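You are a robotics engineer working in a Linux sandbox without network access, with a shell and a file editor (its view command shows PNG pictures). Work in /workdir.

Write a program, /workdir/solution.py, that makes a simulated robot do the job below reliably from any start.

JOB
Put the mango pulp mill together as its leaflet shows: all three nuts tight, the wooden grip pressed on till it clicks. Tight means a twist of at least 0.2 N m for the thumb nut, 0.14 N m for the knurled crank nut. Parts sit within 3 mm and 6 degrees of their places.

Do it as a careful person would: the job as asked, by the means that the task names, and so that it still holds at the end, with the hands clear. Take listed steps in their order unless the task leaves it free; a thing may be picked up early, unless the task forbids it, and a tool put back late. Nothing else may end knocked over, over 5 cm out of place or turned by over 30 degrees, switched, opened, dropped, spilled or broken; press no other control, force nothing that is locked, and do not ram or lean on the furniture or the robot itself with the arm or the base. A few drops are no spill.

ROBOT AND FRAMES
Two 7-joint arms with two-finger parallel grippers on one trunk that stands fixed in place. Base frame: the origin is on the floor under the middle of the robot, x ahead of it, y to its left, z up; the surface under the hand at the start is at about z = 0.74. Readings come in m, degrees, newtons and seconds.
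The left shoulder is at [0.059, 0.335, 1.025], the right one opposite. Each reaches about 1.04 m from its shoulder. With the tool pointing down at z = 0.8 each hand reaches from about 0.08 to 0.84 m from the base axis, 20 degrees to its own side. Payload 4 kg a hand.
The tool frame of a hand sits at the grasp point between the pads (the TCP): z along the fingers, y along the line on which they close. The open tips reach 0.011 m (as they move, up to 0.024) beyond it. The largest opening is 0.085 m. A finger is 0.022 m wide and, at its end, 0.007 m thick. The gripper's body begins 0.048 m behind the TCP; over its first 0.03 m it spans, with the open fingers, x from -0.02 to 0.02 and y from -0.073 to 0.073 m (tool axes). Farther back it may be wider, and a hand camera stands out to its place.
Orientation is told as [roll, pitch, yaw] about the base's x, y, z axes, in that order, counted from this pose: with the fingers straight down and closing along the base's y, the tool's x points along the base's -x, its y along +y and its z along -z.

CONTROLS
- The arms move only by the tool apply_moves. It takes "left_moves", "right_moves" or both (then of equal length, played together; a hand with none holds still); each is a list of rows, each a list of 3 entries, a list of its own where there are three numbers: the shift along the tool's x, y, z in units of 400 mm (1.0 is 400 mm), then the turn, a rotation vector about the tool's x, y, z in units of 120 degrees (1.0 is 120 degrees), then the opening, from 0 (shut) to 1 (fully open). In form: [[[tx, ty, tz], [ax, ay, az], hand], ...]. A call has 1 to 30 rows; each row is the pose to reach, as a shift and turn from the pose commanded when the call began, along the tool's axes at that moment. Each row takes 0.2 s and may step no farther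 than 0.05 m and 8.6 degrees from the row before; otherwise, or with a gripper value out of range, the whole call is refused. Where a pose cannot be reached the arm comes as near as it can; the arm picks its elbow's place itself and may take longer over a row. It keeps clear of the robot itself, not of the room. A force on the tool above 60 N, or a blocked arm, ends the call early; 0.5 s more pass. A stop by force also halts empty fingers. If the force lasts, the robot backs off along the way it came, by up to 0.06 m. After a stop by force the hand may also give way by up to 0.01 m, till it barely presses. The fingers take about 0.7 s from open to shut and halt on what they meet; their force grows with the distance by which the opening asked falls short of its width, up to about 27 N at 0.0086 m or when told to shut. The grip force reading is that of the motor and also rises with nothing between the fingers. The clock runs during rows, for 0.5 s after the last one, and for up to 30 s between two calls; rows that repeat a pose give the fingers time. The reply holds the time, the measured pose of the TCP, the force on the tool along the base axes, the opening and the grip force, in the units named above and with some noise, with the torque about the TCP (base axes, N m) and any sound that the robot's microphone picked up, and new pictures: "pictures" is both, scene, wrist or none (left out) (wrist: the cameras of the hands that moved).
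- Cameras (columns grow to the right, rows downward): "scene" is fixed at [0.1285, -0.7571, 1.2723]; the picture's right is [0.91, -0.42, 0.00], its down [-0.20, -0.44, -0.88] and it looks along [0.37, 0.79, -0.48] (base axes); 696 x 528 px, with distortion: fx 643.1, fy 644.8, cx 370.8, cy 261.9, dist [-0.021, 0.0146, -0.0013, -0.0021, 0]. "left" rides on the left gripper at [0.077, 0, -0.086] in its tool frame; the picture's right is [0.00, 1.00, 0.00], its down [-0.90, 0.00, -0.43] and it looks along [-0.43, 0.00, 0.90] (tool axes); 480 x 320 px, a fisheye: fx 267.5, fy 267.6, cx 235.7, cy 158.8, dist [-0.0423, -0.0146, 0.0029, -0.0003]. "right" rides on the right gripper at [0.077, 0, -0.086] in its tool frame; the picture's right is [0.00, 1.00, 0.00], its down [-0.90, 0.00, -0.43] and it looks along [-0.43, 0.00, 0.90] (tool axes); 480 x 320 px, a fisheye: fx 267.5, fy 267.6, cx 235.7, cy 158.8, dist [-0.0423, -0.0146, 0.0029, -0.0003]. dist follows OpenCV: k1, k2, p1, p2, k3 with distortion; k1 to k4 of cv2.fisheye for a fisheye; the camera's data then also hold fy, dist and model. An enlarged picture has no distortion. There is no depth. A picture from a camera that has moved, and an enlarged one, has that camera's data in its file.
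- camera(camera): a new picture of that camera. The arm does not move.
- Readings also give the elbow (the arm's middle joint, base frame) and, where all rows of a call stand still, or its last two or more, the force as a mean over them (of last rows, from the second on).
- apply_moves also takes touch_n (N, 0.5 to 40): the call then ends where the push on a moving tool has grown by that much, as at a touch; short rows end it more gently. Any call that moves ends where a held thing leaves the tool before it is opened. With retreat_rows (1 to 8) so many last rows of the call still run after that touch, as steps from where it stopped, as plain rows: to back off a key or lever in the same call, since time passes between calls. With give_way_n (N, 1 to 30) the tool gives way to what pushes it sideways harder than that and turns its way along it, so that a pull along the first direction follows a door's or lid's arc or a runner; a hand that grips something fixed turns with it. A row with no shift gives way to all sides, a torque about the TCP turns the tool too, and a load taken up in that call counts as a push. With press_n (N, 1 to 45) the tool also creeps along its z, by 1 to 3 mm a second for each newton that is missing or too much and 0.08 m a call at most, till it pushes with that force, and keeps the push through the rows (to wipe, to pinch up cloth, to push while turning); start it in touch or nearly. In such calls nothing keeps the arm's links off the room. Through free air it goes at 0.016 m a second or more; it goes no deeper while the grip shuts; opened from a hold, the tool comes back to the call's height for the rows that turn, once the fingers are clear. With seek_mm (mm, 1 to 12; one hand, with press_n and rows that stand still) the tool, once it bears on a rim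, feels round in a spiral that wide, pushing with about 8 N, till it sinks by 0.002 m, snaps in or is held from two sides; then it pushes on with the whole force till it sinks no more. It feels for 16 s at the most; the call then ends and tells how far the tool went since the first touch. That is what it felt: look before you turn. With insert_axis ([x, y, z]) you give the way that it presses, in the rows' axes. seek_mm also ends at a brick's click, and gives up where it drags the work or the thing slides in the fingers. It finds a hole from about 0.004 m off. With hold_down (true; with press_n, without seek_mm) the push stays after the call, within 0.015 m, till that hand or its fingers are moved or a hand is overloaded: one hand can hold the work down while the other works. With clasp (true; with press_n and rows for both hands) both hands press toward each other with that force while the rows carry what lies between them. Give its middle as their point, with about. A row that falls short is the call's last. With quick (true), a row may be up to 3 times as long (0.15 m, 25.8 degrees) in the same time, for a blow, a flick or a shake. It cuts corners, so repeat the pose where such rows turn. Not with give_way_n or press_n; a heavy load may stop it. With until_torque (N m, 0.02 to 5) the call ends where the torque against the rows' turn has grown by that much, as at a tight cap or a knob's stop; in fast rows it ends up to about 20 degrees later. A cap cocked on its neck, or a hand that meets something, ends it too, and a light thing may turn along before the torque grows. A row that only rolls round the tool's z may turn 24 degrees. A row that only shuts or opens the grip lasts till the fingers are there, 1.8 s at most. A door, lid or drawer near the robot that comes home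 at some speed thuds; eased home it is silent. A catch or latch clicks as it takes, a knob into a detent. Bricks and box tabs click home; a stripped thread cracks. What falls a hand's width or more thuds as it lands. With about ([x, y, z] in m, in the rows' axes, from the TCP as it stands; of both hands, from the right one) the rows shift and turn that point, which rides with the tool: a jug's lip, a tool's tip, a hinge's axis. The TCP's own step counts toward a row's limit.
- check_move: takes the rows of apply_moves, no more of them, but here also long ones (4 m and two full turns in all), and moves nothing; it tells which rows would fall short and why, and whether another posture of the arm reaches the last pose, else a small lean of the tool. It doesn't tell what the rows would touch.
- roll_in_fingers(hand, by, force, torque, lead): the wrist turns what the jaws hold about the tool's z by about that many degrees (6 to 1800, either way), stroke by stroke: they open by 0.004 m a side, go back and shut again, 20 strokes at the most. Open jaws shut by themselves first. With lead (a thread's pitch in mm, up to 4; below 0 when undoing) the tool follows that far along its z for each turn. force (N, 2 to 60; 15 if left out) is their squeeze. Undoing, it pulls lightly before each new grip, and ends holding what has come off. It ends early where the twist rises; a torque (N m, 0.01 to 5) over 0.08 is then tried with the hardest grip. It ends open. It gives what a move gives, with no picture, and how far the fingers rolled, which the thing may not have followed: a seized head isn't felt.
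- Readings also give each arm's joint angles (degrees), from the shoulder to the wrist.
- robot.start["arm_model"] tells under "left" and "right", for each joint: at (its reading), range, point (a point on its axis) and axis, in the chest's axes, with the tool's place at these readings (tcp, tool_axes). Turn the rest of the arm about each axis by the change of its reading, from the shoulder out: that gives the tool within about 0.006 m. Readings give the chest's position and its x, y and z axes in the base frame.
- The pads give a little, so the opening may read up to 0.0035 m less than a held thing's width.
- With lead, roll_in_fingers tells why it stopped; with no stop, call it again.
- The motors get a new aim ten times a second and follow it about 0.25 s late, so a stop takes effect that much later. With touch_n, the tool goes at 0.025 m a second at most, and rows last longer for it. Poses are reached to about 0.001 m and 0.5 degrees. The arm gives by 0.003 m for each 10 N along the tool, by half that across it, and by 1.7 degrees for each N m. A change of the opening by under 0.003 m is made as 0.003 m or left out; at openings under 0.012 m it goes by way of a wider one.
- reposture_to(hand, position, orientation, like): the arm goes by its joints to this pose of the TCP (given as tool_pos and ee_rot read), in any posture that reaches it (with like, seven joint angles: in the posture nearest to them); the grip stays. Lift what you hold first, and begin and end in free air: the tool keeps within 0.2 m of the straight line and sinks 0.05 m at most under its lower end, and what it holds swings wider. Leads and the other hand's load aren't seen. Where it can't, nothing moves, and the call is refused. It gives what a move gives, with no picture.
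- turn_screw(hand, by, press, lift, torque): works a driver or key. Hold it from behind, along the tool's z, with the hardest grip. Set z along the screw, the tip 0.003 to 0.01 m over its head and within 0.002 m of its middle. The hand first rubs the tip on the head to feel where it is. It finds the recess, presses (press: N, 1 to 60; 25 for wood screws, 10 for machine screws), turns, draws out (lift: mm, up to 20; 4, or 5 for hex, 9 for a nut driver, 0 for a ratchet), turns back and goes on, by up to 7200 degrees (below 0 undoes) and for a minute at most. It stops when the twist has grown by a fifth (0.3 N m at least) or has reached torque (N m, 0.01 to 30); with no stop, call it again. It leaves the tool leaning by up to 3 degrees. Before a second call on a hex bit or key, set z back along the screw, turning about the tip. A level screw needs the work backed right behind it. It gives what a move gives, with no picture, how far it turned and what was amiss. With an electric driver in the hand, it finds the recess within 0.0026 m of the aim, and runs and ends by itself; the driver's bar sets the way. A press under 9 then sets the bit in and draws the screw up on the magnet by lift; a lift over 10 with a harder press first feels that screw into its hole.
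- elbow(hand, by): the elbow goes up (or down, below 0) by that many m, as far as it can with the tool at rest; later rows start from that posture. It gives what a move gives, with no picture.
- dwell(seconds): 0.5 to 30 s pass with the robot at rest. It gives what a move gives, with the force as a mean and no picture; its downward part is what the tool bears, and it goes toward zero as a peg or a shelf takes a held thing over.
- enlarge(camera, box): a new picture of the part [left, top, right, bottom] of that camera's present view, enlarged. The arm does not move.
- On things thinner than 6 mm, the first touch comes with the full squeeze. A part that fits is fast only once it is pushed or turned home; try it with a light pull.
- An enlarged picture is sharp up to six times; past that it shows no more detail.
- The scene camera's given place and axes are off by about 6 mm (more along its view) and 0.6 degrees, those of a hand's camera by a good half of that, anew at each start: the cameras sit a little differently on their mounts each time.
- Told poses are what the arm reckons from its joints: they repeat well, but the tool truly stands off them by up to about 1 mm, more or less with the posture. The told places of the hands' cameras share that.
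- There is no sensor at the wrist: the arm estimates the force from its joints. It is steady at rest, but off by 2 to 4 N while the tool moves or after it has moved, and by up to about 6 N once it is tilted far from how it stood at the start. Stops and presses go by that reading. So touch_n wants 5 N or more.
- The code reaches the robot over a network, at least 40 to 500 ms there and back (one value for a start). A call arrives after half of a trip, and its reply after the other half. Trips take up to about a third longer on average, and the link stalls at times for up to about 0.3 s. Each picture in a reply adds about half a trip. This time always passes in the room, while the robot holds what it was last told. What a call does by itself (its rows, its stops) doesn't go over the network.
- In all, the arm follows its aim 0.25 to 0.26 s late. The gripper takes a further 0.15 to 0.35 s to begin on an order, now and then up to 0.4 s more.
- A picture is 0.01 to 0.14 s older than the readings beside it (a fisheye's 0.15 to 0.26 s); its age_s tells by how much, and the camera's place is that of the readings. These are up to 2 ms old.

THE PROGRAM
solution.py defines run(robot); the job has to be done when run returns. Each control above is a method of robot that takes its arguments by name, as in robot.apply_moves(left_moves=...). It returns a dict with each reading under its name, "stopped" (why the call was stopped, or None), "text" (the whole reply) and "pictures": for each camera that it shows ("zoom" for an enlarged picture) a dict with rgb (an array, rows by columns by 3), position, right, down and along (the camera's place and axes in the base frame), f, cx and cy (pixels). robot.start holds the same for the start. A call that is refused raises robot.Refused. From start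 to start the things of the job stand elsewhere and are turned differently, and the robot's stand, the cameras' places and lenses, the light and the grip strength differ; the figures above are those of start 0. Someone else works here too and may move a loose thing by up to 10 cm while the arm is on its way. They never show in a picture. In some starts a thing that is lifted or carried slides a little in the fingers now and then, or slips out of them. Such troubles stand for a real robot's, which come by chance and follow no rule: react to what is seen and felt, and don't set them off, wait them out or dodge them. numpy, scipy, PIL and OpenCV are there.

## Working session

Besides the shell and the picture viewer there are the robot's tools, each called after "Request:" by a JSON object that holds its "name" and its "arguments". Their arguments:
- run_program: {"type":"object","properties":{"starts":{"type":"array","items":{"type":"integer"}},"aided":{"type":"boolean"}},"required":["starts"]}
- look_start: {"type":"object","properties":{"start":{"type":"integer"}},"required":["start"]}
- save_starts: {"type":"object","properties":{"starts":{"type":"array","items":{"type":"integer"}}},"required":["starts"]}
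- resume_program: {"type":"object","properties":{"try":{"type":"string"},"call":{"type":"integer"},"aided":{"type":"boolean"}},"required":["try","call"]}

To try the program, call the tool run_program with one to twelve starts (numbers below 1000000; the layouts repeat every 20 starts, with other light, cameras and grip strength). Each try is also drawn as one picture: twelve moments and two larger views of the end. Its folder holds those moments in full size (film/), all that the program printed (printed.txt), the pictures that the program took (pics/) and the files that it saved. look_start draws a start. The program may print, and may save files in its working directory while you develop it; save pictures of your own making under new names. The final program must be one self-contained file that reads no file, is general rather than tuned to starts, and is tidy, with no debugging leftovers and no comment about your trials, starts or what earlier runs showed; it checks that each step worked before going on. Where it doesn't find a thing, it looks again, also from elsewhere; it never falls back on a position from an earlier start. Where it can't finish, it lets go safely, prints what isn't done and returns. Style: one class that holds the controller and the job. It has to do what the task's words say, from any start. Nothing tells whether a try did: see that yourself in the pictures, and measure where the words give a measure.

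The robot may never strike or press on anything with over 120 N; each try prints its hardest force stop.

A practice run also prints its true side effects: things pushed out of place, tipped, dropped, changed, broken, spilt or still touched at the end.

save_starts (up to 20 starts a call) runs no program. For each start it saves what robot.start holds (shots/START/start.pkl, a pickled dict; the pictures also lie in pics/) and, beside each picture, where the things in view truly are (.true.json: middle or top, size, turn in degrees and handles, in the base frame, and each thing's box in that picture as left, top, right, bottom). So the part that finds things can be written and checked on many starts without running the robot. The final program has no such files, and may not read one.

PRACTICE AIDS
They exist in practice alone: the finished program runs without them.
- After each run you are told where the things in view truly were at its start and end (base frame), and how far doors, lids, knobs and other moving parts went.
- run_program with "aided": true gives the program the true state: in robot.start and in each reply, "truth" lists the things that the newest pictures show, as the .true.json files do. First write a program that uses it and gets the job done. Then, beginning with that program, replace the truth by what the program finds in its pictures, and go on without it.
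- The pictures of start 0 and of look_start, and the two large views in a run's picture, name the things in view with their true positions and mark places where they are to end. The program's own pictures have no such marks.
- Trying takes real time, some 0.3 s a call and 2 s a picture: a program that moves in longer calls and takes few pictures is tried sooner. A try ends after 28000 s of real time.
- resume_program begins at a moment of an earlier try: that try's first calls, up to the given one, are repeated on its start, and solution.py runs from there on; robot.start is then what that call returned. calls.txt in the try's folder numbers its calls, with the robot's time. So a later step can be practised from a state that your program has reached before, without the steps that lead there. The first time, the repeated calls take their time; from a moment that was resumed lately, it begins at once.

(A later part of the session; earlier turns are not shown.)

```bash
cd /workdir && sed -n 1,420p src/d_job.py
```

```text
class Failed(Exception):
    """A step did not work."""


class Lost(Failed):
    """A step lost its part or was stopped on the way, and can be begun again."""


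OPEN = 85.0
LOOKOUT = 1070.0
SHOULDERS = {hand: np.array([59.0, 335.0 * side, 1025.0]) for hand, side in SIDE.items()}
FORK = 85.0  # where the crank points while the left hand holds it from the side


def seat_at(z, x=0.0, yaw=0.0):
    return Pose.upright((x, 0, z), yaw)


class MillJob:
    """The controller and the job."""

    def __init__(self, robot):
        self.robot = robot
        self.reading = robot.start
        self.lens = {hand: robot.start['pictures'][hand] for hand in SIDE}
        self.mount = {hand: self.tool(hand).inv() @ camera_pose(self.lens[hand]) for hand in SIDE}
        self.opening = {hand: OPEN for hand in SIDE}
        self.held = {hand: None for hand in SIDE}  # a part and its pose in the tool's frame
        self.taken_at = {}                         # the tool's and the part's pose at each hand's last pick
        self.stand = None
        self.first_place = None                    # where the stand was first seen, in front of the leaflet
        self.lettering = 0.0                       # above 0 if the stand's lettering lies on its -y side
        self.mounted = []                          # parts and their poses in the stand's frame
        self.loose = []                            # parts and where they were last seen
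        self.homes = {}                            # where each kind of part last stood upright
        self.fallen = set()                        # parts that may lie any way up
        self.clicked = False

    # ---- Moving ----

    def call(self, control, **arguments):
        reply = getattr(self.robot, control)(**arguments)
        if 'left_tool_pos' in reply:
            self.reading = reply
            self.clicked |= any(sound in str(reply.get('heard')) for sound in ('snap', 'click'))
        return reply

    def tool(self, hand):
        roll, pitch, yaw = self.reading[hand + '_ee_rot']
        return Pose.tool(np.array(self.reading[hand + '_tool_pos']) * 1000, yaw, pitch, roll)

    def width(self, hand):
        return self.reading[hand + '_opening'] * 1000

    def turn_to(self, hand, goal):
        """The tool's yaw, pitch and roll, and their changes up to goal by the way round that the wrist can go."""
        now, then = (Rotation.from_matrix(pose.R @ FINGERS_DOWN).as_euler('xyz', degrees=True)[::-1]
                     for pose in (self.tool(hand), goal))
        turn = wrap(then - now)
        if abs(turn[0]) > 5:
            wound, middle = SIDE[hand] * (150 - self.reading[hand + '_joint angles'][6]), SIDE[hand] * 145
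            turn[0] = middle + wrap(then[0] - middle) - wound - wrap(now[0] - wound)
        return now, turn

    def play(self, hand, poses, **options):
        """One call of apply_moves that takes the tool through poses."""
        back = self.tool(hand).inv()
        rows = [[(step.p / 400).tolist(), (Rotation.from_matrix(step.R).as_rotvec(degrees=True) / 120).tolist(),
                 float(np.clip(self.opening[hand] / OPEN, 0, 1))] for step in (back @ pose for pose in poses)]
        reply = self.call('apply_moves', **{hand + '_moves': rows}, pictures='none', **options)
        if self.held[hand]:
            part = self.held[hand][0]
            if reply['stopped'] and not options:
                self.call('dwell', seconds=0.8)
            if self.width(hand) < part.width - 3:
                self.held[hand] = None
                self.fallen.add(part)
                raise Lost(f'the {part.name} slipped out of the hand')
        if reply['stopped'] and not options:
            raise Lost(f'the {hand} hand was stopped: {reply["stopped"]}')
        return reply

    def move(self, hand, goal, stride=45.0, rest=0, **options):
        """Moves the tool straight to goal, by stride mm a row at the most, and rests there for some rows.

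        Tells whether a touch ended the move.
        """
        while True:
            start = self.tool(hand)
            angles, turn = self.turn_to(hand, goal)
            need = max(np.linalg.norm(goal.p - start.p) / stride, np.abs(turn).sum() / 8.0, 1e-3)
            share = min(1.0, 25 / need)
            speeds = np.ones(int(np.ceil(need * share - 1e-6)))
            if stride > 5 and need > 0.3:
                speeds = np.r_[0.3, 0.7, speeds[2:], 0.7, 0.3]
            shares = np.r_[np.cumsum(speeds) / speeds.sum(), np.ones(rest if share == 1 else 0)] * share
            poses = [Pose.tool(start.p + s * (goal.p - start.p), *(angles + s * turn)) for s in shares]
            if self.play(hand, poses, **options)['stopped']:
                return True
            miss = poses[-1].inv() @ self.tool(hand)
            if np.linalg.norm(miss.p) > 45 or Rotation.from_matrix(miss.R).magnitude() > np.radians(25):
                raise Failed(f'the {hand} arm cannot reach its goal')
            if share == 1:
                return False

    def settle(self, hand, goal, within=0.5):
        """Moves to goal and corrects for the joints' friction till the tool is this near."""
        for _ in range(5):
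            miss = goal.p - self.tool(hand).p
            turn = Rotation.from_matrix(goal.R @ self.tool(hand).R.T).as_rotvec(degrees=True)
            if np.linalg.norm(miss[:2]) < within and abs(miss[2]) < 1.2 and np.abs(turn).max() < within + 0.1:
                return
            self.move(hand, goal.shifted(-0.35 * miss * (np.linalg.norm(miss) < 1.5)), stride=15, rest=2)
        if np.linalg.norm(goal.p - self.tool(hand).p) > 4:
            raise Failed(f'the {hand} arm cannot reach its goal')

    def ease_down(self, hand, goal, within):
        """Comes down to goal, the last stretch by touch, and tells whether the way was free."""
        self.move(hand, goal.shifted(min(13, self.tool(hand).p[2] - goal.p[2]) * UP), stride=20)
        if self.move(hand, goal, stride=4.5, touch_n=9):
            return False
        self.settle(hand, goal, within)
        return True

    def set_opening(self, hand, opening):
        self.opening[hand] = opening
        self.play(hand, [self.tool(hand)] * 2)

    def let_go(self, hand, gap):
        self.held[hand] = None
        self.set_opening(hand, min(OPEN, self.width(hand) + gap))

    def rise(self, hand, by):
        self.move(hand, self.tool(hand).shifted(by * UP), stride=25, rest=2)

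    def mind_elbow(self, hand):
        """Raises an elbow that has swung out toward the side of the room."""
        if SIDE[hand] * self.reading[hand + '_elbow'][1] > 0.5:
            self.call('elbow', hand=hand, by=0.2)

    def travel(self, hand, goal):
        """Rises till the hand and its load clear the mill, crosses over and comes down to goal."""
        here = self.tool(hand)
        top = max([STUD_TOP] + [pose.p[2] + part.height for part, pose in self.mounted])
        load = here.p[2] - self.held[hand][0].lowest(here @ self.held[hand][1]) if self.held[hand] else 0
        height = TABLE + top + 18 + max(25, load)
        if here.p[2] < height - 5:
            self.move(hand, Pose([*here.p[:2], height], here.R))
        self.mind_elbow(hand)
        if height > goal.p[2] + 5:
            self.move(hand, Pose([*goal.p[:2], height], goal.R))
            self.mind_elbow(hand)
        self.move(hand, goal, rest=3)

    def lookout(self, hand, x=400.0, y=290.0):
        """Takes the hand high over a place; y counts toward its own side."""
        self.travel(hand, Pose.tool([x, SIDE[hand] * y, LOOKOUT], SIDE[hand] * 15, np.clip((470 - x) / 7, 0, 20)))

    def sweep(self, hand, centre, angle, **options):
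        """Swings the tool about the vertical through centre."""
        turns = np.linspace(0, angle, int(min(26, abs(angle) / 1.5)) + 2)[1:]
        self.play(hand, [self.tool(hand).spun(turn, centre) for turn in (*turns, angle, angle)], **options)

    # ---- Seeing ----

    def snap(self, hand, centre, half):
        """An enlarged picture about a direction of the hand's camera; both are tangents of angles."""
        lens = self.lens[hand]
        ends = np.array([centre - np.array([half, 0]), centre + np.array([half, 0])])
        radius = np.linalg.norm(ends, axis=1, keepdims=True) + 1e-9
        angle = np.arctan(radius)
        bent = angle * (1 + sum(k * angle ** (2 * i + 2) for i, k in enumerate(lens['dist'])))
        (left, top), (right, bottom) = ends / radius * bent * lens['f'] + [lens['cx'], lens['cy']]
        rows, columns = lens['rgb'].shape[:2]
        row = np.clip((top + bottom) / 2, 12, rows - 12)
        frame = [np.clip(left, 0, columns - 40), row - 12, np.clip(right, 40, columns), row + 12]
        return self.call('enlarge', camera=hand, box=[int(round(v)) for v in frame])['pictures']['zoom']

    def view(self, hand, centre=(0, -0.05), half=0.75):
        tool = self.tool(hand)
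        return View(self.snap(hand, np.array(centre), half), tool @ self.mount[hand], tool, self.width(hand))

    def look_at(self, hand, solids, pose, margin):
        """A view that takes in these solids with a margin."""
        camera = self.tool(hand) @ self.mount[hand]
        rays = camera.inv()(skin_of([(solids, pose)]))
        depth = np.maximum(rays[:, 2:], 30)
        low = np.clip(((rays[:, :2] - margin) / depth).min(0), [-1.0, -0.9], 0.7)
        high = np.clip(((rays[:, :2] + margin) / depth).max(0), -0.7, [1.0, 0.9])
        return self.view(hand, (low + high) / 2, np.clip((high - low).max() / 2, 0.15, 0.85))

    def calibrate(self, hand):
        """Finds how the hand's camera sits on its mount, by how the open gripper shows in it."""
        for x, y in ((400, 290), (460, 290), (340, 290), (400, 180)):
            self.lookout(hand, x, y)
            fit = fit_mount(self.snap(hand, np.array([0, 0.4]), 0.6), self.mount[hand], self.width(hand))
            if fit.support > 0.8:
                self.mount[hand] = fit.pose
                return
        raise Failed(f'the {hand} camera could not be calibrated')

    def bodies(self, hand=None, without=None):
        """The stand, what is mounted on it, and what the hand holds."""
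        found = [(STAND, self.stand)] + [(part, self.stand @ pose) for part, pose in self.mounted]
        if hand and self.held[hand]:
            found.append((self.held[hand][0], self.tool(hand) @ self.held[hand][1]))
        return [(part.solids, pose) for part, pose in found if part is not without]

    def placed(self, wanted):
        return self.stand @ next(pose for part, pose in self.mounted if part is wanted)

    def locate(self, hand, solids, pose, span, spread, others, turn=0):
        """Looks for solids within span and turn of pose, and fits them."""
        view = self.look_at(hand, solids, pose, span + 4)
        pose = slide_search(view, solids, pose, span, others, turns=np.arange(-turn, turn + 0.1, 2))
        return fit_edges([view], solids, pose, spread, others)

    def inspect(self, hand, part, pose, span):
        """The fit of a loose part that is within span of pose, or None."""
        fallen, others = part in self.fallen, self.bodies()
        view = self.look_at(hand, part.solids, pose, span + 4 + fallen * part.height / 2)
        fit = (fit_fallen if fallen else fit_standing)(view, part, pose, span, others)
        rivals = [kind for kind in LOOK_ALIKE if part in LOOK_ALIKE and kind is not part]
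        standing = Pose([*fit.pose(part.middle)[:2], TRAY])
        if fit.support < max([0.53] + [fit_standing(view, kind, standing, span, others).support for kind in rivals]):
            return None
        rise = min(np.array([part.rest, TRAY, TABLE]) - part.lowest(fit.pose), key=abs)
        if abs(rise) < 8:
            fit.pose = fit.pose.shifted(view.along_sight(fit.pose(part.middle * 2), rise))
        if fit.pose.tilt < 1:
            fit.pose = fit_edges([view], part.solids, fit.pose, [2, 2, 0, 0, 0, 2 * bool(part.period)], others).pose
        return fit

    def by_leaflet(self, point):
        """Whether a point lies back by the leaflet, whose pictures look like parts."""
        x, y, _ = point - self.first_place
        return x > 110 + 0.4 * abs(y)

    def search(self, view, part, count, match):
        """Looks closer at the likely places in a wide view, and notes up to count parts of one kind."""
        fits = []
        for guess in spot(view, part, self.bodies() + [(other.solids, at) for other, at in self.loose], match):
            if sum(fit.support > 0.65 for fit in fits) < count and not self.by_leaflet(guess.p):
                fit = self.inspect(part.hand, part, guess, 9 if match is match_outline else min(14 + part.radius / 4, 28))
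                if fit and all(np.linalg.norm(fit.pose.p - other.pose.p) > 15 for other in fits):
                    fits.append(fit)
        self.loose += [(part, fit.pose) for fit in sorted(fits, key=lambda fit: -fit.support)[:count]]

    def is_found(self, wanted):
        return any(part is wanted for part, _ in self.loose)

    def survey(self, wanted):
        """Finds the hand's loose parts, from one lookout after another till the wanted one is among them."""
        hand = wanted.hand
        self.loose = [(part, pose) for part, pose in self.loose if part.hand != hand]
        needed = [part for part in PARTS[len(self.mounted):] if part.hand == hand]
        x = float(np.clip(self.stand.p[0] - 30, 390, 580))
        places = ((x, 290), (x + 60, 230), (x - 90, 290), (x, 400), (x, 120), (x, 270), (380, 0), (540, 40), (320, 400))
        for count, place in enumerate(places):
            self.lookout(hand, *place)
            view = self.view(hand)
            for part in dict.fromkeys(needed):
                missing = needed.count(part) - sum(other is part for other, _ in self.loose)
                if missing:
                    self.search(view, part, missing, match_outline)
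            if wanted in self.fallen and not self.is_found(wanted):
                self.search(view, wanted, 1, match_blot)
            if self.is_found(wanted):
                return
            if count == 1:
                self.fallen.add(wanted)
        raise Failed(f'the {wanted.name} was not found')

    def match_stand(self, hand, pose, span):
        """Fits the stand near pose and takes that as its place if the picture bears it out."""
        before, self.stand = self.stand, pose
        view = self.look_at(hand, STAND.solids, pose, span + 4)
        others = self.bodies(hand, without=STAND)
        pose = slide_search(view, STAND.solids, pose, span, others, turns=np.arange(-4, 5, 2) if span > 5 else [0])
        fit = fit_edges([view], STAND.solids, pose, [3, 3, 0, 0, 0, 2], others)
        self.stand = fit.pose if fit.support > 0.5 else before
        if fit.support > 0.5 and not self.mounted:
            self.lettering += lettering(view, self.stand, self.bodies(hand))
        return fit.support > 0.5

    def find_stand(self, hand):
        for place in ((430, 60), (560, 100), (340, 40), (480, -30), (480, 200)):
            self.lookout(hand, *place)
            for guess in spot(self.view(hand), STAND):
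                yaw = self.stand.yaw + wrap(guess.yaw - self.stand.yaw, 180) if self.stand else guess.yaw
                if self.match_stand(hand, Pose.upright(guess.p, yaw), 16) and self.match_stand(hand, self.stand, 3):
                    return
        raise Failed('the stand was not found')

    def stand_stayed(self, hand):
        """Looks at the stand again, finds it anew if it has been moved, and tells whether it had stayed."""
        if self.match_stand(hand, self.stand, 4):
            return True
        self.find_stand(hand)
        return False

    def see_held(self, hand):
        """Fits the held part, and tells whether it still sits in the fingers much as it was taken."""
        part, held = self.held[hand]
        tool, spin = self.tool(hand), 2 * bool(part.period)
        pose, pivot = tool @ held, held.inv()([0, 0, 15])
        view = self.look_at(hand, part.solids, pose, 14)
        firm = fit_edges([view], part.solids, pose, [1.5, 1.5, 0.1, 0.3, 0.3, spin], pivot=pivot)
        slid = max((fit_edges([view], part.solids, start, [3, 3, 4, 5, 5, spin], pivot=pivot, reaches=(5, 3, 1.6, 1.0, 0.6, 0.4))
                    for start in (pose, slide_search(view, part.solids, pose, 14, ways=tool.R.T[2:]))),
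                   key=lambda fit: fit.support)
        best = slid if slid.support > firm.support + 0.1 else firm
        if best.support < 0.4:
            return False
        self.held[hand] = (part, tool.inv() @ best.pose)
        taken_with, taken_from = self.taken_at[hand]
        change = self.held[hand][1] @ taken_from.inv() @ taken_with
        return np.linalg.norm(change([0, 0, 15]) - [0, 0, 15]) < 5.5 and change.tilt < 8

    # ---- Handling ----

    def obstacles(self, part):
        """Points on what stands about the part: the mill, the other parts, the bridge's rests and the leaflet."""
        bodies = self.bodies() + [(other.solids, pose) for other, pose in self.loose]
        if BRIDGE in self.homes and part is not BRIDGE:
            bodies.append((BRIDGE.solids, self.homes[BRIDGE].shifted(-BRIDGE.height * UP)))
        leaflet = [(140 + 0.3 * z, y, z) for y in range(-280, 281, 14) for z in range(0, 270, 14)]
        return np.vstack([skin_of(bodies), self.first_place + leaflet])

    def room(self, hand, tool, opening, points):
        """The hand's least margin at this pose, up to 12: to points, to the tray, to the side and to the ends of its reach."""
        wrist, lean = tool([0, 0, -310]), 180 - tool.tilt
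        reach = np.linalg.norm(wrist - SHOULDERS[hand])
        return min(12, clearance(tool, opening, points), tool(corners(CAMERA_AND_WRIST))[:, 2].min() - TRAY - 6,
                   (reach - 240 - lean) / 2, (735 - reach - lean) / 2, (585 - abs(wrist[1])) / 2)

    def choose_grasp(self, part, pose, shunned):
        """The tool's yaw and pitch for a pick that leaves it room; it leans toward the top of a toppled part."""
        hand, bearing, points = part.hand, part.bearing(pose), self.obstacles(part)
        yaws = [SIDE[hand] * yaw for yaw in (35, 60, 85, 110, 135, 160, 185, 15, 210, 235, 260)]
        if bearing is not None:
            yaws = sorted([bearing, bearing + 180], key=lambda yaw: abs(wrap(yaw - SIDE[hand] * 110)))
        yaws = [yaw for yaw in yaws if all(abs(wrap(yaw - bad)) > 30 for bad in shunned)] or yaws

        def room(choice):
            return self.room(hand, part.grasp(pose, *choice), part.width + 20, points)

        if pose.tilt < TOPPLED:
            choices = [(yaw, pitch) for yaw in yaws for pitch in (0, 4, -4, 8, -8, 12, -12)]
            return max(choices, key=lambda choice: room(choice) - abs(choice[1]) / 2)
        leans = np.arange(0, min(50, pose.tilt - 35), 5)
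        choices = [(yaw, lean if yaw == bearing else -lean) for yaw in yaws for lean in leans]
        return max(choices, key=lambda choice: 20 * min(5, room(choice)) + abs(choice[1]) + 20 * (choice[1] <= 0))

    def pinch(self, part, grasp, way_in):
        """Goes in along the fingers, shuts them, and tells whether they hold the part."""
        hand = part.hand
        self.settle(hand, grasp.nudged([0, 0, -way_in, 0, 0, 0]), 1.5)
        if self.move(hand, grasp, stride=4.5, touch_n=9) and np.linalg.norm(self.tool(hand).p - grasp.p) > 3:
            return False
        self.settle(hand, grasp, 1.0)
        self.set_opening(hand, 0)
        if abs(self.width(hand) - part.width) < 3:
            return True
        self.set_opening(hand, min(OPEN, part.width + 20))
        return False

    def take(self, part):
        """Picks the part up from wherever it is now, after standing it up if it has toppled."""
        hand, shunned = part.hand, []
        for _ in range(10):
            if not self.is_found(part):
                self.survey(part)
            seen = self.loose.pop([other for other, _ in self.loose].index(part))[1]
            yaw, pitch = self.choose_grasp(part, seen, shunned)
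            way_in = part.height - part.pinch[2] + 5 if seen.tilt < TOPPLED else 34
            self.opening[hand] = min(OPEN, part.width + 20)
            self.travel(hand, part.grasp(seen, yaw, pitch).nudged([0, 0, -way_in - 15, 0, 0, 0]))
            fit = self.inspect(hand, part, seen, 7)
            if fit is None:
                continue
            if (seen.inv() @ fit.pose).tilt > 20:
                self.loose.insert(0, (part, fit.pose))
                continue
            if fit.pose.tilt < 1:
                self.homes[part] = fit.pose
            grasp = part.grasp(fit.pose, yaw, pitch)
            if not self.pinch(part, grasp, way_in):
                shunned.append(yaw)
                continue
            self.taken_at[hand] = (self.tool(hand), fit.pose)
            held = self.tool(hand).inv() @ fit.pose
            self.held[hand] = (part, held.shifted([0, (grasp.inv() @ fit.pose).p[1] - held.p[1], 0]))
            if fit.pose.tilt < TOPPLED:
                return
            self.set_down(hand, self.righting(hand))
        raise Failed(f'the {part.name} could not be picked up')

    def righting(self, hand):
        """The tool's pose that stands the held part where it came from, as near to upright as there is room for."""
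        part, held = self.held[hand]
        home, points = self.homes.get(part, self.taken_at[hand][1]), self.obstacles(part)

        def standing(yaw, pitch):
            turned = Pose.tool((0, 0, 0), yaw, pitch) @ held
            tool = part.laid(turned, np.r_[home.p[:2], TRAY]) @ held.inv()
            return tool.shifted(max(0, TRAY - lowest_tip(tool, part.width + 12)) * UP)

        def room(tool):
            return self.room(hand, tool, part.width + 12, points)

        for pitch in sorted(range(-45, 76, 4), key=lambda pitch: (Pose.tool((0, 0, 0), 0, pitch) @ held).tilt):
            tool = max((standing(SIDE[hand] * yaw, pitch) for yaw in range(0, 300, 15)), key=room)
            if room(tool) > 5:
                return tool
        return self.taken_at[hand][0]

    def set_down(self, hand, goal):
```

```bash
cd /workdir && sed -n 420,820p src/d_job.py
```

```text
    def set_down(self, hand, goal):
        """Sets what the hand holds down by touch, with the tool at goal, and lets go."""
        self.travel(hand, goal.shifted(18 * UP))
        self.move(hand, goal.shifted(-12 * UP), stride=2, touch_n=7)
        self.let_go(hand, 12)
        self.move(hand, self.tool(hand).nudged([0, 0, -25, 0, 0, 0]), stride=8)

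    def tool_for(self, hand, target, yaw):
        """The tool's pose that brings the held part to target, as near to this yaw as the part's symmetry allows."""
        part, held = self.held[hand]
        spare = wrap(yaw - (target @ held.inv()).yaw)
        return target.nudged([0, 0, 0, 0, 0, spare - (wrap(spare, part.period) if part.period else 0)]) @ held.inv()

    def lower(self, hand, goal, slack):
        """Lowers the held part till it touches, and tells whether it got within slack of goal's height."""
        for feel in (False, False, True):
            if feel:
                self.play(hand, [self.tool(hand)] * 3, press_n=8, seek_mm=3)
                goal = Pose([*self.tool(hand).p[:2], goal.p[2]], goal.R)
            self.move(hand, goal.shifted(-9 * UP), stride=1.3, touch_n=7)
            if self.tool(hand).p[2] < goal.p[2] + slack:
                return True
        return False

    def put(self, part, seat, yaw, hover, lead_in, slack=2.3, aim=None, aside=0.0):
        """Takes the part and sets it in its seat, still holding it.

        It is seen from hover above the seat, or aside of that, and lowered by touch from lead_in above it.
        aim looks at what the part goes on, and gives the true target for the expected one.
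        """
        hand, regrips = part.hand, 0
        for _ in range(8):
            if not self.held[hand]:
                self.take(part)
            goal = self.tool_for(hand, self.stand @ seat, yaw)
            self.travel(hand, goal.shifted(hover * UP).nudged([0, aside, 0, 0, 0, 0]))
            if not self.stand_stayed(hand):
                continue
            if not self.see_held(hand) and regrips < 3:
                regrips += 1
                self.set_down(hand, self.taken_at[hand][0])
                self.loose.insert(0, (part, self.taken_at[hand][1]))
                continue
            target = aim(self.stand @ seat) if aim else self.stand @ seat
            goal = self.tool_for(hand, target, yaw)
            if np.linalg.norm((goal.p - self.tool(hand).p)[:2]) > 3:
                self.move(hand, goal.shifted(hover * UP), stride=25)
            if self.ease_down(hand, goal.shifted((lead_in + 2.5) * UP), 0.5 if hand == RIGHT else 1.0):
                if self.lower(hand, goal, slack):
                    return
        raise Failed(f'the {part.name} would not go into its seat')

    def leave(self, part, seat, gap=12.0, rise=60.0):
        """Lets go of the part, draws back and checks, from more sides if need be, that it sits in its seat."""
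        hand, spin = part.hand, bool(part.period)
        if self.held[hand]:
            self.let_go(hand, gap)
        self.rise(hand, rise)
        for turn in (0, 50, 50):
            if turn:
                here = self.tool(hand)
                self.travel(hand, Pose.tool([*here.p[:2], max(here.p[2], TABLE + 250)], here.yaw + SIDE[hand] * turn))
                self.stand_stayed(hand)
            fit = self.locate(hand, part.solids, self.stand @ seat, 4, [3, 3, 1.5, 3, 3, 5 * spin], self.bodies(), 8 * spin)
            miss = (self.stand @ seat).inv() @ fit.pose
            if fit.support > 0.45 and np.linalg.norm(miss.p) < 4 and miss.tilt < 6:
                self.mounted.append((part, Pose(seat.p, (self.stand.inv() @ fit.pose).R)))
                return
        self.fallen.add(part)
        self.loose.insert(0, (part, fit.pose))
        raise Lost(f'the {part.name} is not in its seat')

    def aim_at_stud(self, target):
        """The target of a nut, from the end of the stud that it goes on."""
        fit = self.locate(RIGHT, STUD_END, target.shifted(COUNTERBORE * UP), 2.5, [1.5, 1.5, 0, 0, 0, 0], self.bodies(RIGHT))
        return fit.pose.shifted(-COUNTERBORE * UP) if fit.support > 0.6 else target

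    def see_paddle(self, yaw=None):
        """The paddle's pose in the hopper, expected near this yaw or as it was put in."""
        pose = Pose.upright(self.stand(PADDLE_SEAT * UP), self.placed(PADDLE).yaw if yaw is None else yaw)
        fit = self.locate(RIGHT, PADDLE.solids, pose, 1, [0.7, 0.7, 0, 1.5, 1.5, 5], self.bodies(RIGHT, without=PADDLE), 12)
        return fit.pose if fit.support > 0.45 else pose

    def see_crank(self, yaw, droop=0.0):
        """The crank's pose on the shaft, expected near this yaw and drooping by about droop."""
        pose = (self.stand @ seat_at(CRANK_SEAT, yaw=yaw - self.stand.yaw)).nudged([0, 0, 0, 0, droop, 0], pivot=(5, 0, 0))
        view, others = self.look_at(RIGHT, CRANK.solids, pose, 14), self.bodies(RIGHT, without=CRANK)
        turns = [pose.spun(turn, self.stand.p) for turn in np.arange(-14, 15, 2.0)]
        pose = max(turns, key=lambda turned: edge_score(view, CRANK.solids, turned, others))
        return fit_edges([view], CRANK.solids, pose, [1, 1, 0.2 + droop / 10, 2, 1 + droop / 2, 4], others,
                         reaches=(4, 2.5, 1.6, 1.0, 0.6, 0.4) if droop else (1.6, 1.0, 0.6, 0.4))

    def screw(self, part, seat, lowest, torque, least):
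        """Runs the nut that sits on its stud down and tightens it to torque, or at least till it bears least."""
        axis = (self.tool(RIGHT) @ self.held[RIGHT][1]).p[:2]
        self.let_go(RIGHT, 8)
        rolled, stops = 0.0, 0
        for _ in range(11):
            height = TABLE + max(lowest, seat.p[2] - rolled / 360)
            self.settle(RIGHT, part.grasp(Pose([*axis, height]), self.tool(RIGHT).yaw), 0.7)
            reply = self.call('roll_in_fingers', hand=RIGHT, lead=1.0, torque=torque if rolled < 2900 else least,
                              by=max(180.0, 2900 - rolled) if 1100 < rolled < 2900 else 1100.0)
            self.opening[RIGHT] = self.width(RIGHT)
            rolled += reply.get('fingers rolled', 0.0)
            if 'nothing' in str(reply['stopped']):
                self.fallen.add(part)
                raise Lost(f'the {part.name} came off its stud')
            stops = stops + 1 if 'twist' in str(reply['stopped']) and rolled > 1700 else 0
            if stops == 2:
                return
        raise Failed(f'the {part.name} did not get tight')

    # ---- The job ----

    def between_posts(self):
        """A yaw of the left tool at which its fingers and camera pass between the posts."""
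        return (self.stand.yaw + 35) % 90 + 10

    def overreach(self, shift=0.0):
        """How far the work on the stand lies beyond easy reach, if the stand stood nearer by shift."""
        places = self.stand([(0, 0, 0), (-POST_X, 0, 0), (POST_X, 0, 0)])[:, :2] - (shift, 0)
        return max(np.linalg.norm(place - SHOULDERS[hand][:2]) for place, hand in zip(places, (LEFT, RIGHT, RIGHT))) - 665

    def set_up_stand(self):
        """Finds the stand and draws it nearer by its ring if the arms could not work on it."""
        self.calibrate(RIGHT)
        self.calibrate(LEFT)
        self.find_stand(LEFT)
        if self.first_place is None:
            self.first_place = self.stand.p
        for _ in range(4):
            if self.overreach() < 0:
                return
            hand = LEFT if self.stand.p[1] > 20 else RIGHT
            self.lookout(LEFT)
            posts = skin_of([(STAND.solids[3:], self.stand)])
            grasps = [STAND.grasp(self.stand, 90 + turn).nudged([0, 0, 0, 0, 0, 180 * (hand == RIGHT)])
                      for turn in sorted(range(-90, 91, 10), key=abs)]
            grasp = self.stand.inv() @ max(grasps, key=lambda tool: min(8, clearance(tool, 26, posts)))
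            self.opening[hand] = 26
            self.travel(hand, (self.stand @ grasp).shifted(35 * UP))
            if self.stand_stayed(hand):
                self.settle(hand, (self.stand @ grasp).shifted(18 * UP), 1.5)
                if not self.move(hand, self.stand @ grasp, stride=4, touch_n=9):
                    self.set_opening(hand, 0)
                    shift = next(shift for shift in range(10, 400, 5) if self.overreach(shift) < -15)
                    self.move(hand, self.tool(hand).shifted([-shift, 0, 0]), stride=4, touch_n=25)
                    self.set_opening(hand, 26)
            self.lookout(hand)
            self.find_stand(LEFT)
        raise Failed('the stand is out of reach')

    def mount_cup(self):
        self.put(CUP, seat_at(CUP_SEAT), self.between_posts(), hover=110, lead_in=8, slack=5.5)
        self.leave(CUP, seat_at(CUP_SEAT), gap=5, rise=130)

    def mount_hopper(self):
        self.put(HOPPER, seat_at(HOPPER_SEAT), self.between_posts(), hover=50, lead_in=12, slack=3.5)
        self.leave(HOPPER, seat_at(HOPPER_SEAT), gap=16, rise=90)

    def mount_sieve(self):
        self.put(SIEVE, seat_at(SIEVE_SEAT), self.between_posts(), hover=60, lead_in=10)
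        self.leave(SIEVE, seat_at(SIEVE_SEAT), rise=90)

    def mount_paddle(self):
        seat = seat_at(PADDLE_SEAT, yaw=FORK - self.stand.yaw)
        self.put(PADDLE, seat, 75, hover=45, lead_in=15)
        self.leave(PADDLE, seat, gap=16, rise=70)
        self.lookout(LEFT, y=340)

    def mount_sleeve(self):
        seat = seat_at(PADDLE_SEAT + HUB_TOP)
        self.put(SLEEVE, seat, -50, hover=78, lead_in=60,
                 aim=lambda target: Pose([*self.see_paddle()([0, 0, SHOULDER])[:2], target.p[2]]))
        self.leave(SLEEVE, seat, rise=80)

    def mount_bridge(self):
        self.put(BRIDGE, seat_at(POST_TOP), -95, hover=50, lead_in=20, aside=45)
        self.leave(BRIDGE, seat_at(POST_TOP), rise=70)

    def mount_thumb_nut(self, x):
        seat = seat_at(STUD_TOP - COUNTERBORE, x)
        self.put(THUMB_NUT, seat, -60, hover=28, lead_in=COUNTERBORE, aim=self.aim_at_stud)
        self.screw(THUMB_NUT, seat, BRIDGE_TOP, torque=0.3, least=0.23)
        self.leave(THUMB_NUT, seat_at(BRIDGE_TOP, x), rise=50)

    def mount_crank(self):
        """Sets the crank on the shaft's hexagon, over one of the blades."""
        def over_blade(target):
            paddle = self.see_paddle()
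            return Pose.upright([*paddle([0, 0, SHOULDER])[:2], target.p[2]], target.yaw + wrap(paddle.yaw - target.yaw, 120))

        heading = FORK + wrap(self.placed(PADDLE).yaw - FORK, 120)
        self.put(CRANK, seat_at(CRANK_SEAT, yaw=heading - self.stand.yaw), heading, hover=45, lead_in=20, aim=over_blade)
        heading = (self.tool(RIGHT) @ self.held[RIGHT][1]).yaw
        self.let_go(RIGHT, 12)
        self.rise(RIGHT, 50)
        fit = self.see_crank(heading, droop=9)
        if fit.support < 0.45:
            self.fallen.add(CRANK)
            raise Lost('the crank is not on the shaft')
        self.mounted.append((CRANK, self.stand.inv() @ fit.pose))

    def note_crank(self, heading):
        """Notes where the level crank points, and the grip with it once that is on."""
        crank = seat_at(CRANK_SEAT, yaw=heading - self.stand.yaw)
        poses = {CRANK: crank, GRIP: crank @ Pose(PIN_FOOT)}
        self.mounted = [(part, poses.get(part, pose)) for part, pose in self.mounted]

    def glide(self, hand, goal):
        """Moves through free air in short stretches, and minds the elbow after each."""
        for left in (4, 3, 2, 1):
            here = self.tool(hand)
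            angles, turn = self.turn_to(hand, goal)
            self.move(hand, Pose.tool(here.p + (goal.p - here.p) / left, *(angles + turn / left)))
            self.mind_elbow(hand)

    @contextmanager
    def crank_held(self):
        """Keeps the crank from turning by the left hand's fingers, which stand astride its pin like a fork."""
        heading = self.placed(CRANK).yaw
        tips = self.stand.p + polar(PIN_X - 6, heading, CRANK_TOP + 13.5)
        fork = Pose.tool(tips, heading + 180, -75).nudged([0, 0, -tip_reach(10), 0, 0, 0])
        out = polar(1, heading)
        raised = Pose([*(fork.p + 130 * out)[:2], 1060], fork.R)
        parked = Pose.tool([460, 330, 1060], heading + 180)
        self.opening[LEFT] = 30
        self.move(LEFT, parked)
        try:
            self.glide(LEFT, raised)
            self.move(LEFT, fork.shifted(70 * out))
            self.settle(LEFT, fork.shifted(25 * out), 1.5)
            self.move(LEFT, fork, stride=4, touch_n=8)
            self.set_opening(LEFT, 11)
            yield
        finally:
            self.set_opening(LEFT, 30)
            self.move(LEFT, self.tool(LEFT).shifted(80 * out), stride=15)
            self.move(LEFT, raised)
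            self.glide(LEFT, parked)

    def swing_crank(self, heading):
        """Carries the crank's pin round in the fork."""
        start = self.placed(CRANK).yaw
        turns = np.linspace(0, wrap(heading - start), int(abs(wrap(heading - start)) / 3) + 2)[1:]
        poses = [self.tool(LEFT).shifted(polar(PIN_X, start + turn) - polar(PIN_X, start)) for turn in turns]
        self.play(LEFT, poses + poses[-1:] * 2)
        self.note_crank(heading)

    def mount_crank_nut(self):
        seat = seat_at(PADDLE_SEAT + SHAFT_TOP - COUNTERBORE)
        self.put(CRANK_NUT, seat, -60, hover=28, lead_in=COUNTERBORE, aim=self.aim_at_stud)
        with self.crank_held():
            self.screw(CRANK_NUT, seat, CRANK_TOP, torque=0.25, least=0.18)
            self.note_crank(self.placed(CRANK).yaw)
            self.leave(CRANK_NUT, seat_at(CRANK_TOP), rise=50)
            self.centre_crank()

    def centre_crank(self):
        """Tightening leaves the crank at one end of its play on the hexagon; this brings it back over its blade.

        The fork holds the crank while the right hand pinches a blade beside the bridge and turns the paddle.
        """
        rest = self.placed(CRANK).yaw
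        side = rest + 70 + (self.stand.yaw + 20 - rest) % 180
        heading = rest + wrap(side + 6 - rest, 120)
        self.opening[RIGHT] = 13
        self.swing_crank(heading)
        self.set_opening(LEFT, 0)
        try:
            for spring in (4, 5, 6, 7, None):
                self.travel(RIGHT, Pose.tool(self.stand.p + polar(45, side, 255), side))
                self.stand_stayed(RIGHT)
                crank = self.see_crank(heading)
                heading = crank.pose.yaw if crank.support > 0.45 else heading
                paddle = self.see_paddle(heading - 6)
                lag = wrap(heading - paddle.yaw, 120)
                if abs(lag) < 3:
                    return
                if spring is None:
                    raise Failed(f'it still stands {lag:.0f} degrees off')
                self.turn_paddle(paddle, side + wrap(paddle.yaw - side, 120), lag, np.sign(lag) * spring)
        except Failed as trouble:
            print(f'The crank could not be centred over its blade: {trouble}.')
            self.opening[RIGHT] = 13
            self.rise(RIGHT, TABLE + 255 - self.tool(RIGHT).p[2])
        finally:
            self.set_opening(LEFT, 11)
            self.swing_crank(rest)

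    def turn_paddle(self, paddle, blade, turn, spring):
        """Pinches the blade that points this way and turns it, going further by spring for what the hands give."""
        tips = Pose.tool(paddle.p + polar(29.5, blade, HUB_TOP - 11), blade, 15)
        grasp = tips.nudged([0, 0, -tip_reach(13), 0, 0, 0])
        self.settle(RIGHT, grasp.nudged([0, 0, -48, 0, 0, 0]), 1.0)
        if not self.move(RIGHT, grasp, stride=4, touch_n=8):
            self.set_opening(RIGHT, 0)
            self.sweep(RIGHT, paddle.p, turn + spring, touch_n=25)
            self.sweep(RIGHT, paddle.p, -spring)
            self.set_opening(RIGHT, 13)
        self.move(RIGHT, self.tool(RIGHT).nudged([0, 0, -50, 0, 0, 0]), stride=8)

    def mount_grip(self):
        """Slides the grip on the pin and presses on its top with the shut fingers till it clicks."""
        def on_pin(target):
            crank = self.see_crank(heading)
            return Pose(crank.pose(PIN_FOOT)) if crank.support > 0.45 else target

        heading = self.placed(CRANK).yaw
        self.clicked = False
        self.put(GRIP, self.stand.inv() @ Pose(self.placed(CRANK)(PIN_FOOT)), heading, hover=46, lead_in=PIN_LENGTH,
                 slack=4.5, aim=on_pin)
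        foot = (self.tool(RIGHT) @ self.held[RIGHT][1]).p
        over = Pose.tool(foot + (GRIP.height + tip_reach(0)) * UP, heading)
        self.let_go(RIGHT, 12)
        self.move(RIGHT, over.shifted(8 * UP), stride=15)
        self.set_opening(RIGHT, 0)
        self.move(RIGHT, over.shifted(-9 * UP), stride=1.5, touch_n=7)
        for force in (20, 30, 38, 45, 45):
            if not self.clicked:
                self.play(RIGHT, [self.tool(RIGHT)] * 8, press_n=force)
        self.opening[RIGHT] = 34
        self.rise(RIGHT, 45)
        if not self.clicked:
            raise Failed('the grip did not click')
        self.mounted.append((GRIP, Pose()))
        self.see_grip(foot - self.stand.p)

    def see_grip(self, expected):
        """Notes where the crank points, by its grip, which is expected in this direction from the shaft."""
        self.note_crank(np.degrees(np.arctan2(expected[1], expected[0])))
        fit = self.locate(RIGHT, GRIP.solids, self.placed(GRIP), 9, [3, 3, 0, 0, 0, 0], self.bodies(without=GRIP))
        if fit.support > 0.45:
            x, y, _ = fit.pose.p - self.stand.p
            self.note_crank(np.degrees(np.arctan2(y, x)))

    def set_crank_along_bridge(self):
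        """Turns the finished crank by its nut till it lies along the bridge, as the leaflet shows it from above."""
        goal = self.stand.yaw + 180 * (self.lettering < 0)
        for _ in range(4):
            heading = self.placed(CRANK).yaw
            turn = np.clip(wrap(goal - heading), -130, 130)
            if abs(turn) < 2.5:
                return
            yaw = -140 - turn / 2 + wrap(heading + 140 + turn / 2, 180)
            grasp = CRANK_NUT.grasp(self.stand @ seat_at(CRANK_TOP + 2), yaw)
            self.opening[RIGHT] = 34
            self.travel(RIGHT, grasp.shifted(45 * UP))
            self.settle(RIGHT, grasp.shifted(18 * UP), 1.0)
            self.move(RIGHT, grasp, stride=4, touch_n=9)
            self.set_opening(RIGHT, 0)
            self.sweep(RIGHT, self.tool(RIGHT).p, turn)
            self.set_opening(RIGHT, 34)
            self.rise(RIGHT, 55)
            self.see_grip(polar(1, heading + turn))
        raise Failed('the crank does not lie along the bridge')

    def clear_hands(self):
        """Sets down what a hand still holds, where it was taken, and draws both hands back."""
        for hand in SIDE:
            try:
                if self.held[hand]:
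                    self.set_down(hand, self.taken_at[hand][0])
                self.lookout(hand, y=340)
            except (Failed, self.robot.Refused) as trouble:
                print(f'The {hand} hand could not be drawn back: {trouble}.')

    def attempt(self, step):
        """Does a step, and again from its start if its part gets lost on the way."""
        for tries_left in (3, 2, 1, 0):
            try:
                return step()
            except Lost:
                if not tries_left:
                    raise

    def steps(self):
        return [('stand', self.set_up_stand), ('cup', self.mount_cup), ('hopper', self.mount_hopper),
                ('sieve', self.mount_sieve), ('paddle', self.mount_paddle), ('sleeve', self.mount_sleeve),
                ('bridge', self.mount_bridge), ('first thumb nut', lambda: self.mount_thumb_nut(-POST_X)),
                ('second thumb nut', lambda: self.mount_thumb_nut(POST_X)), ('crank', self.mount_crank),
                ('crank nut', self.mount_crank_nut), ('grip', self.mount_grip),
                ('turning the crank along the bridge', self.set_crank_along_bridge)]

    def run(self):
        steps = self.steps()
        try:
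            while steps:
                self.attempt(steps[0][1])
                steps.pop(0)
            print('The mill is put together.')
        except (Failed, self.robot.Refused) as trouble:
            print(f'Stopped because {trouble}. Not done: {", ".join(name for name, _ in steps)}.')
        self.clear_hands()


def run(robot):
    MillJob(robot).run()
```

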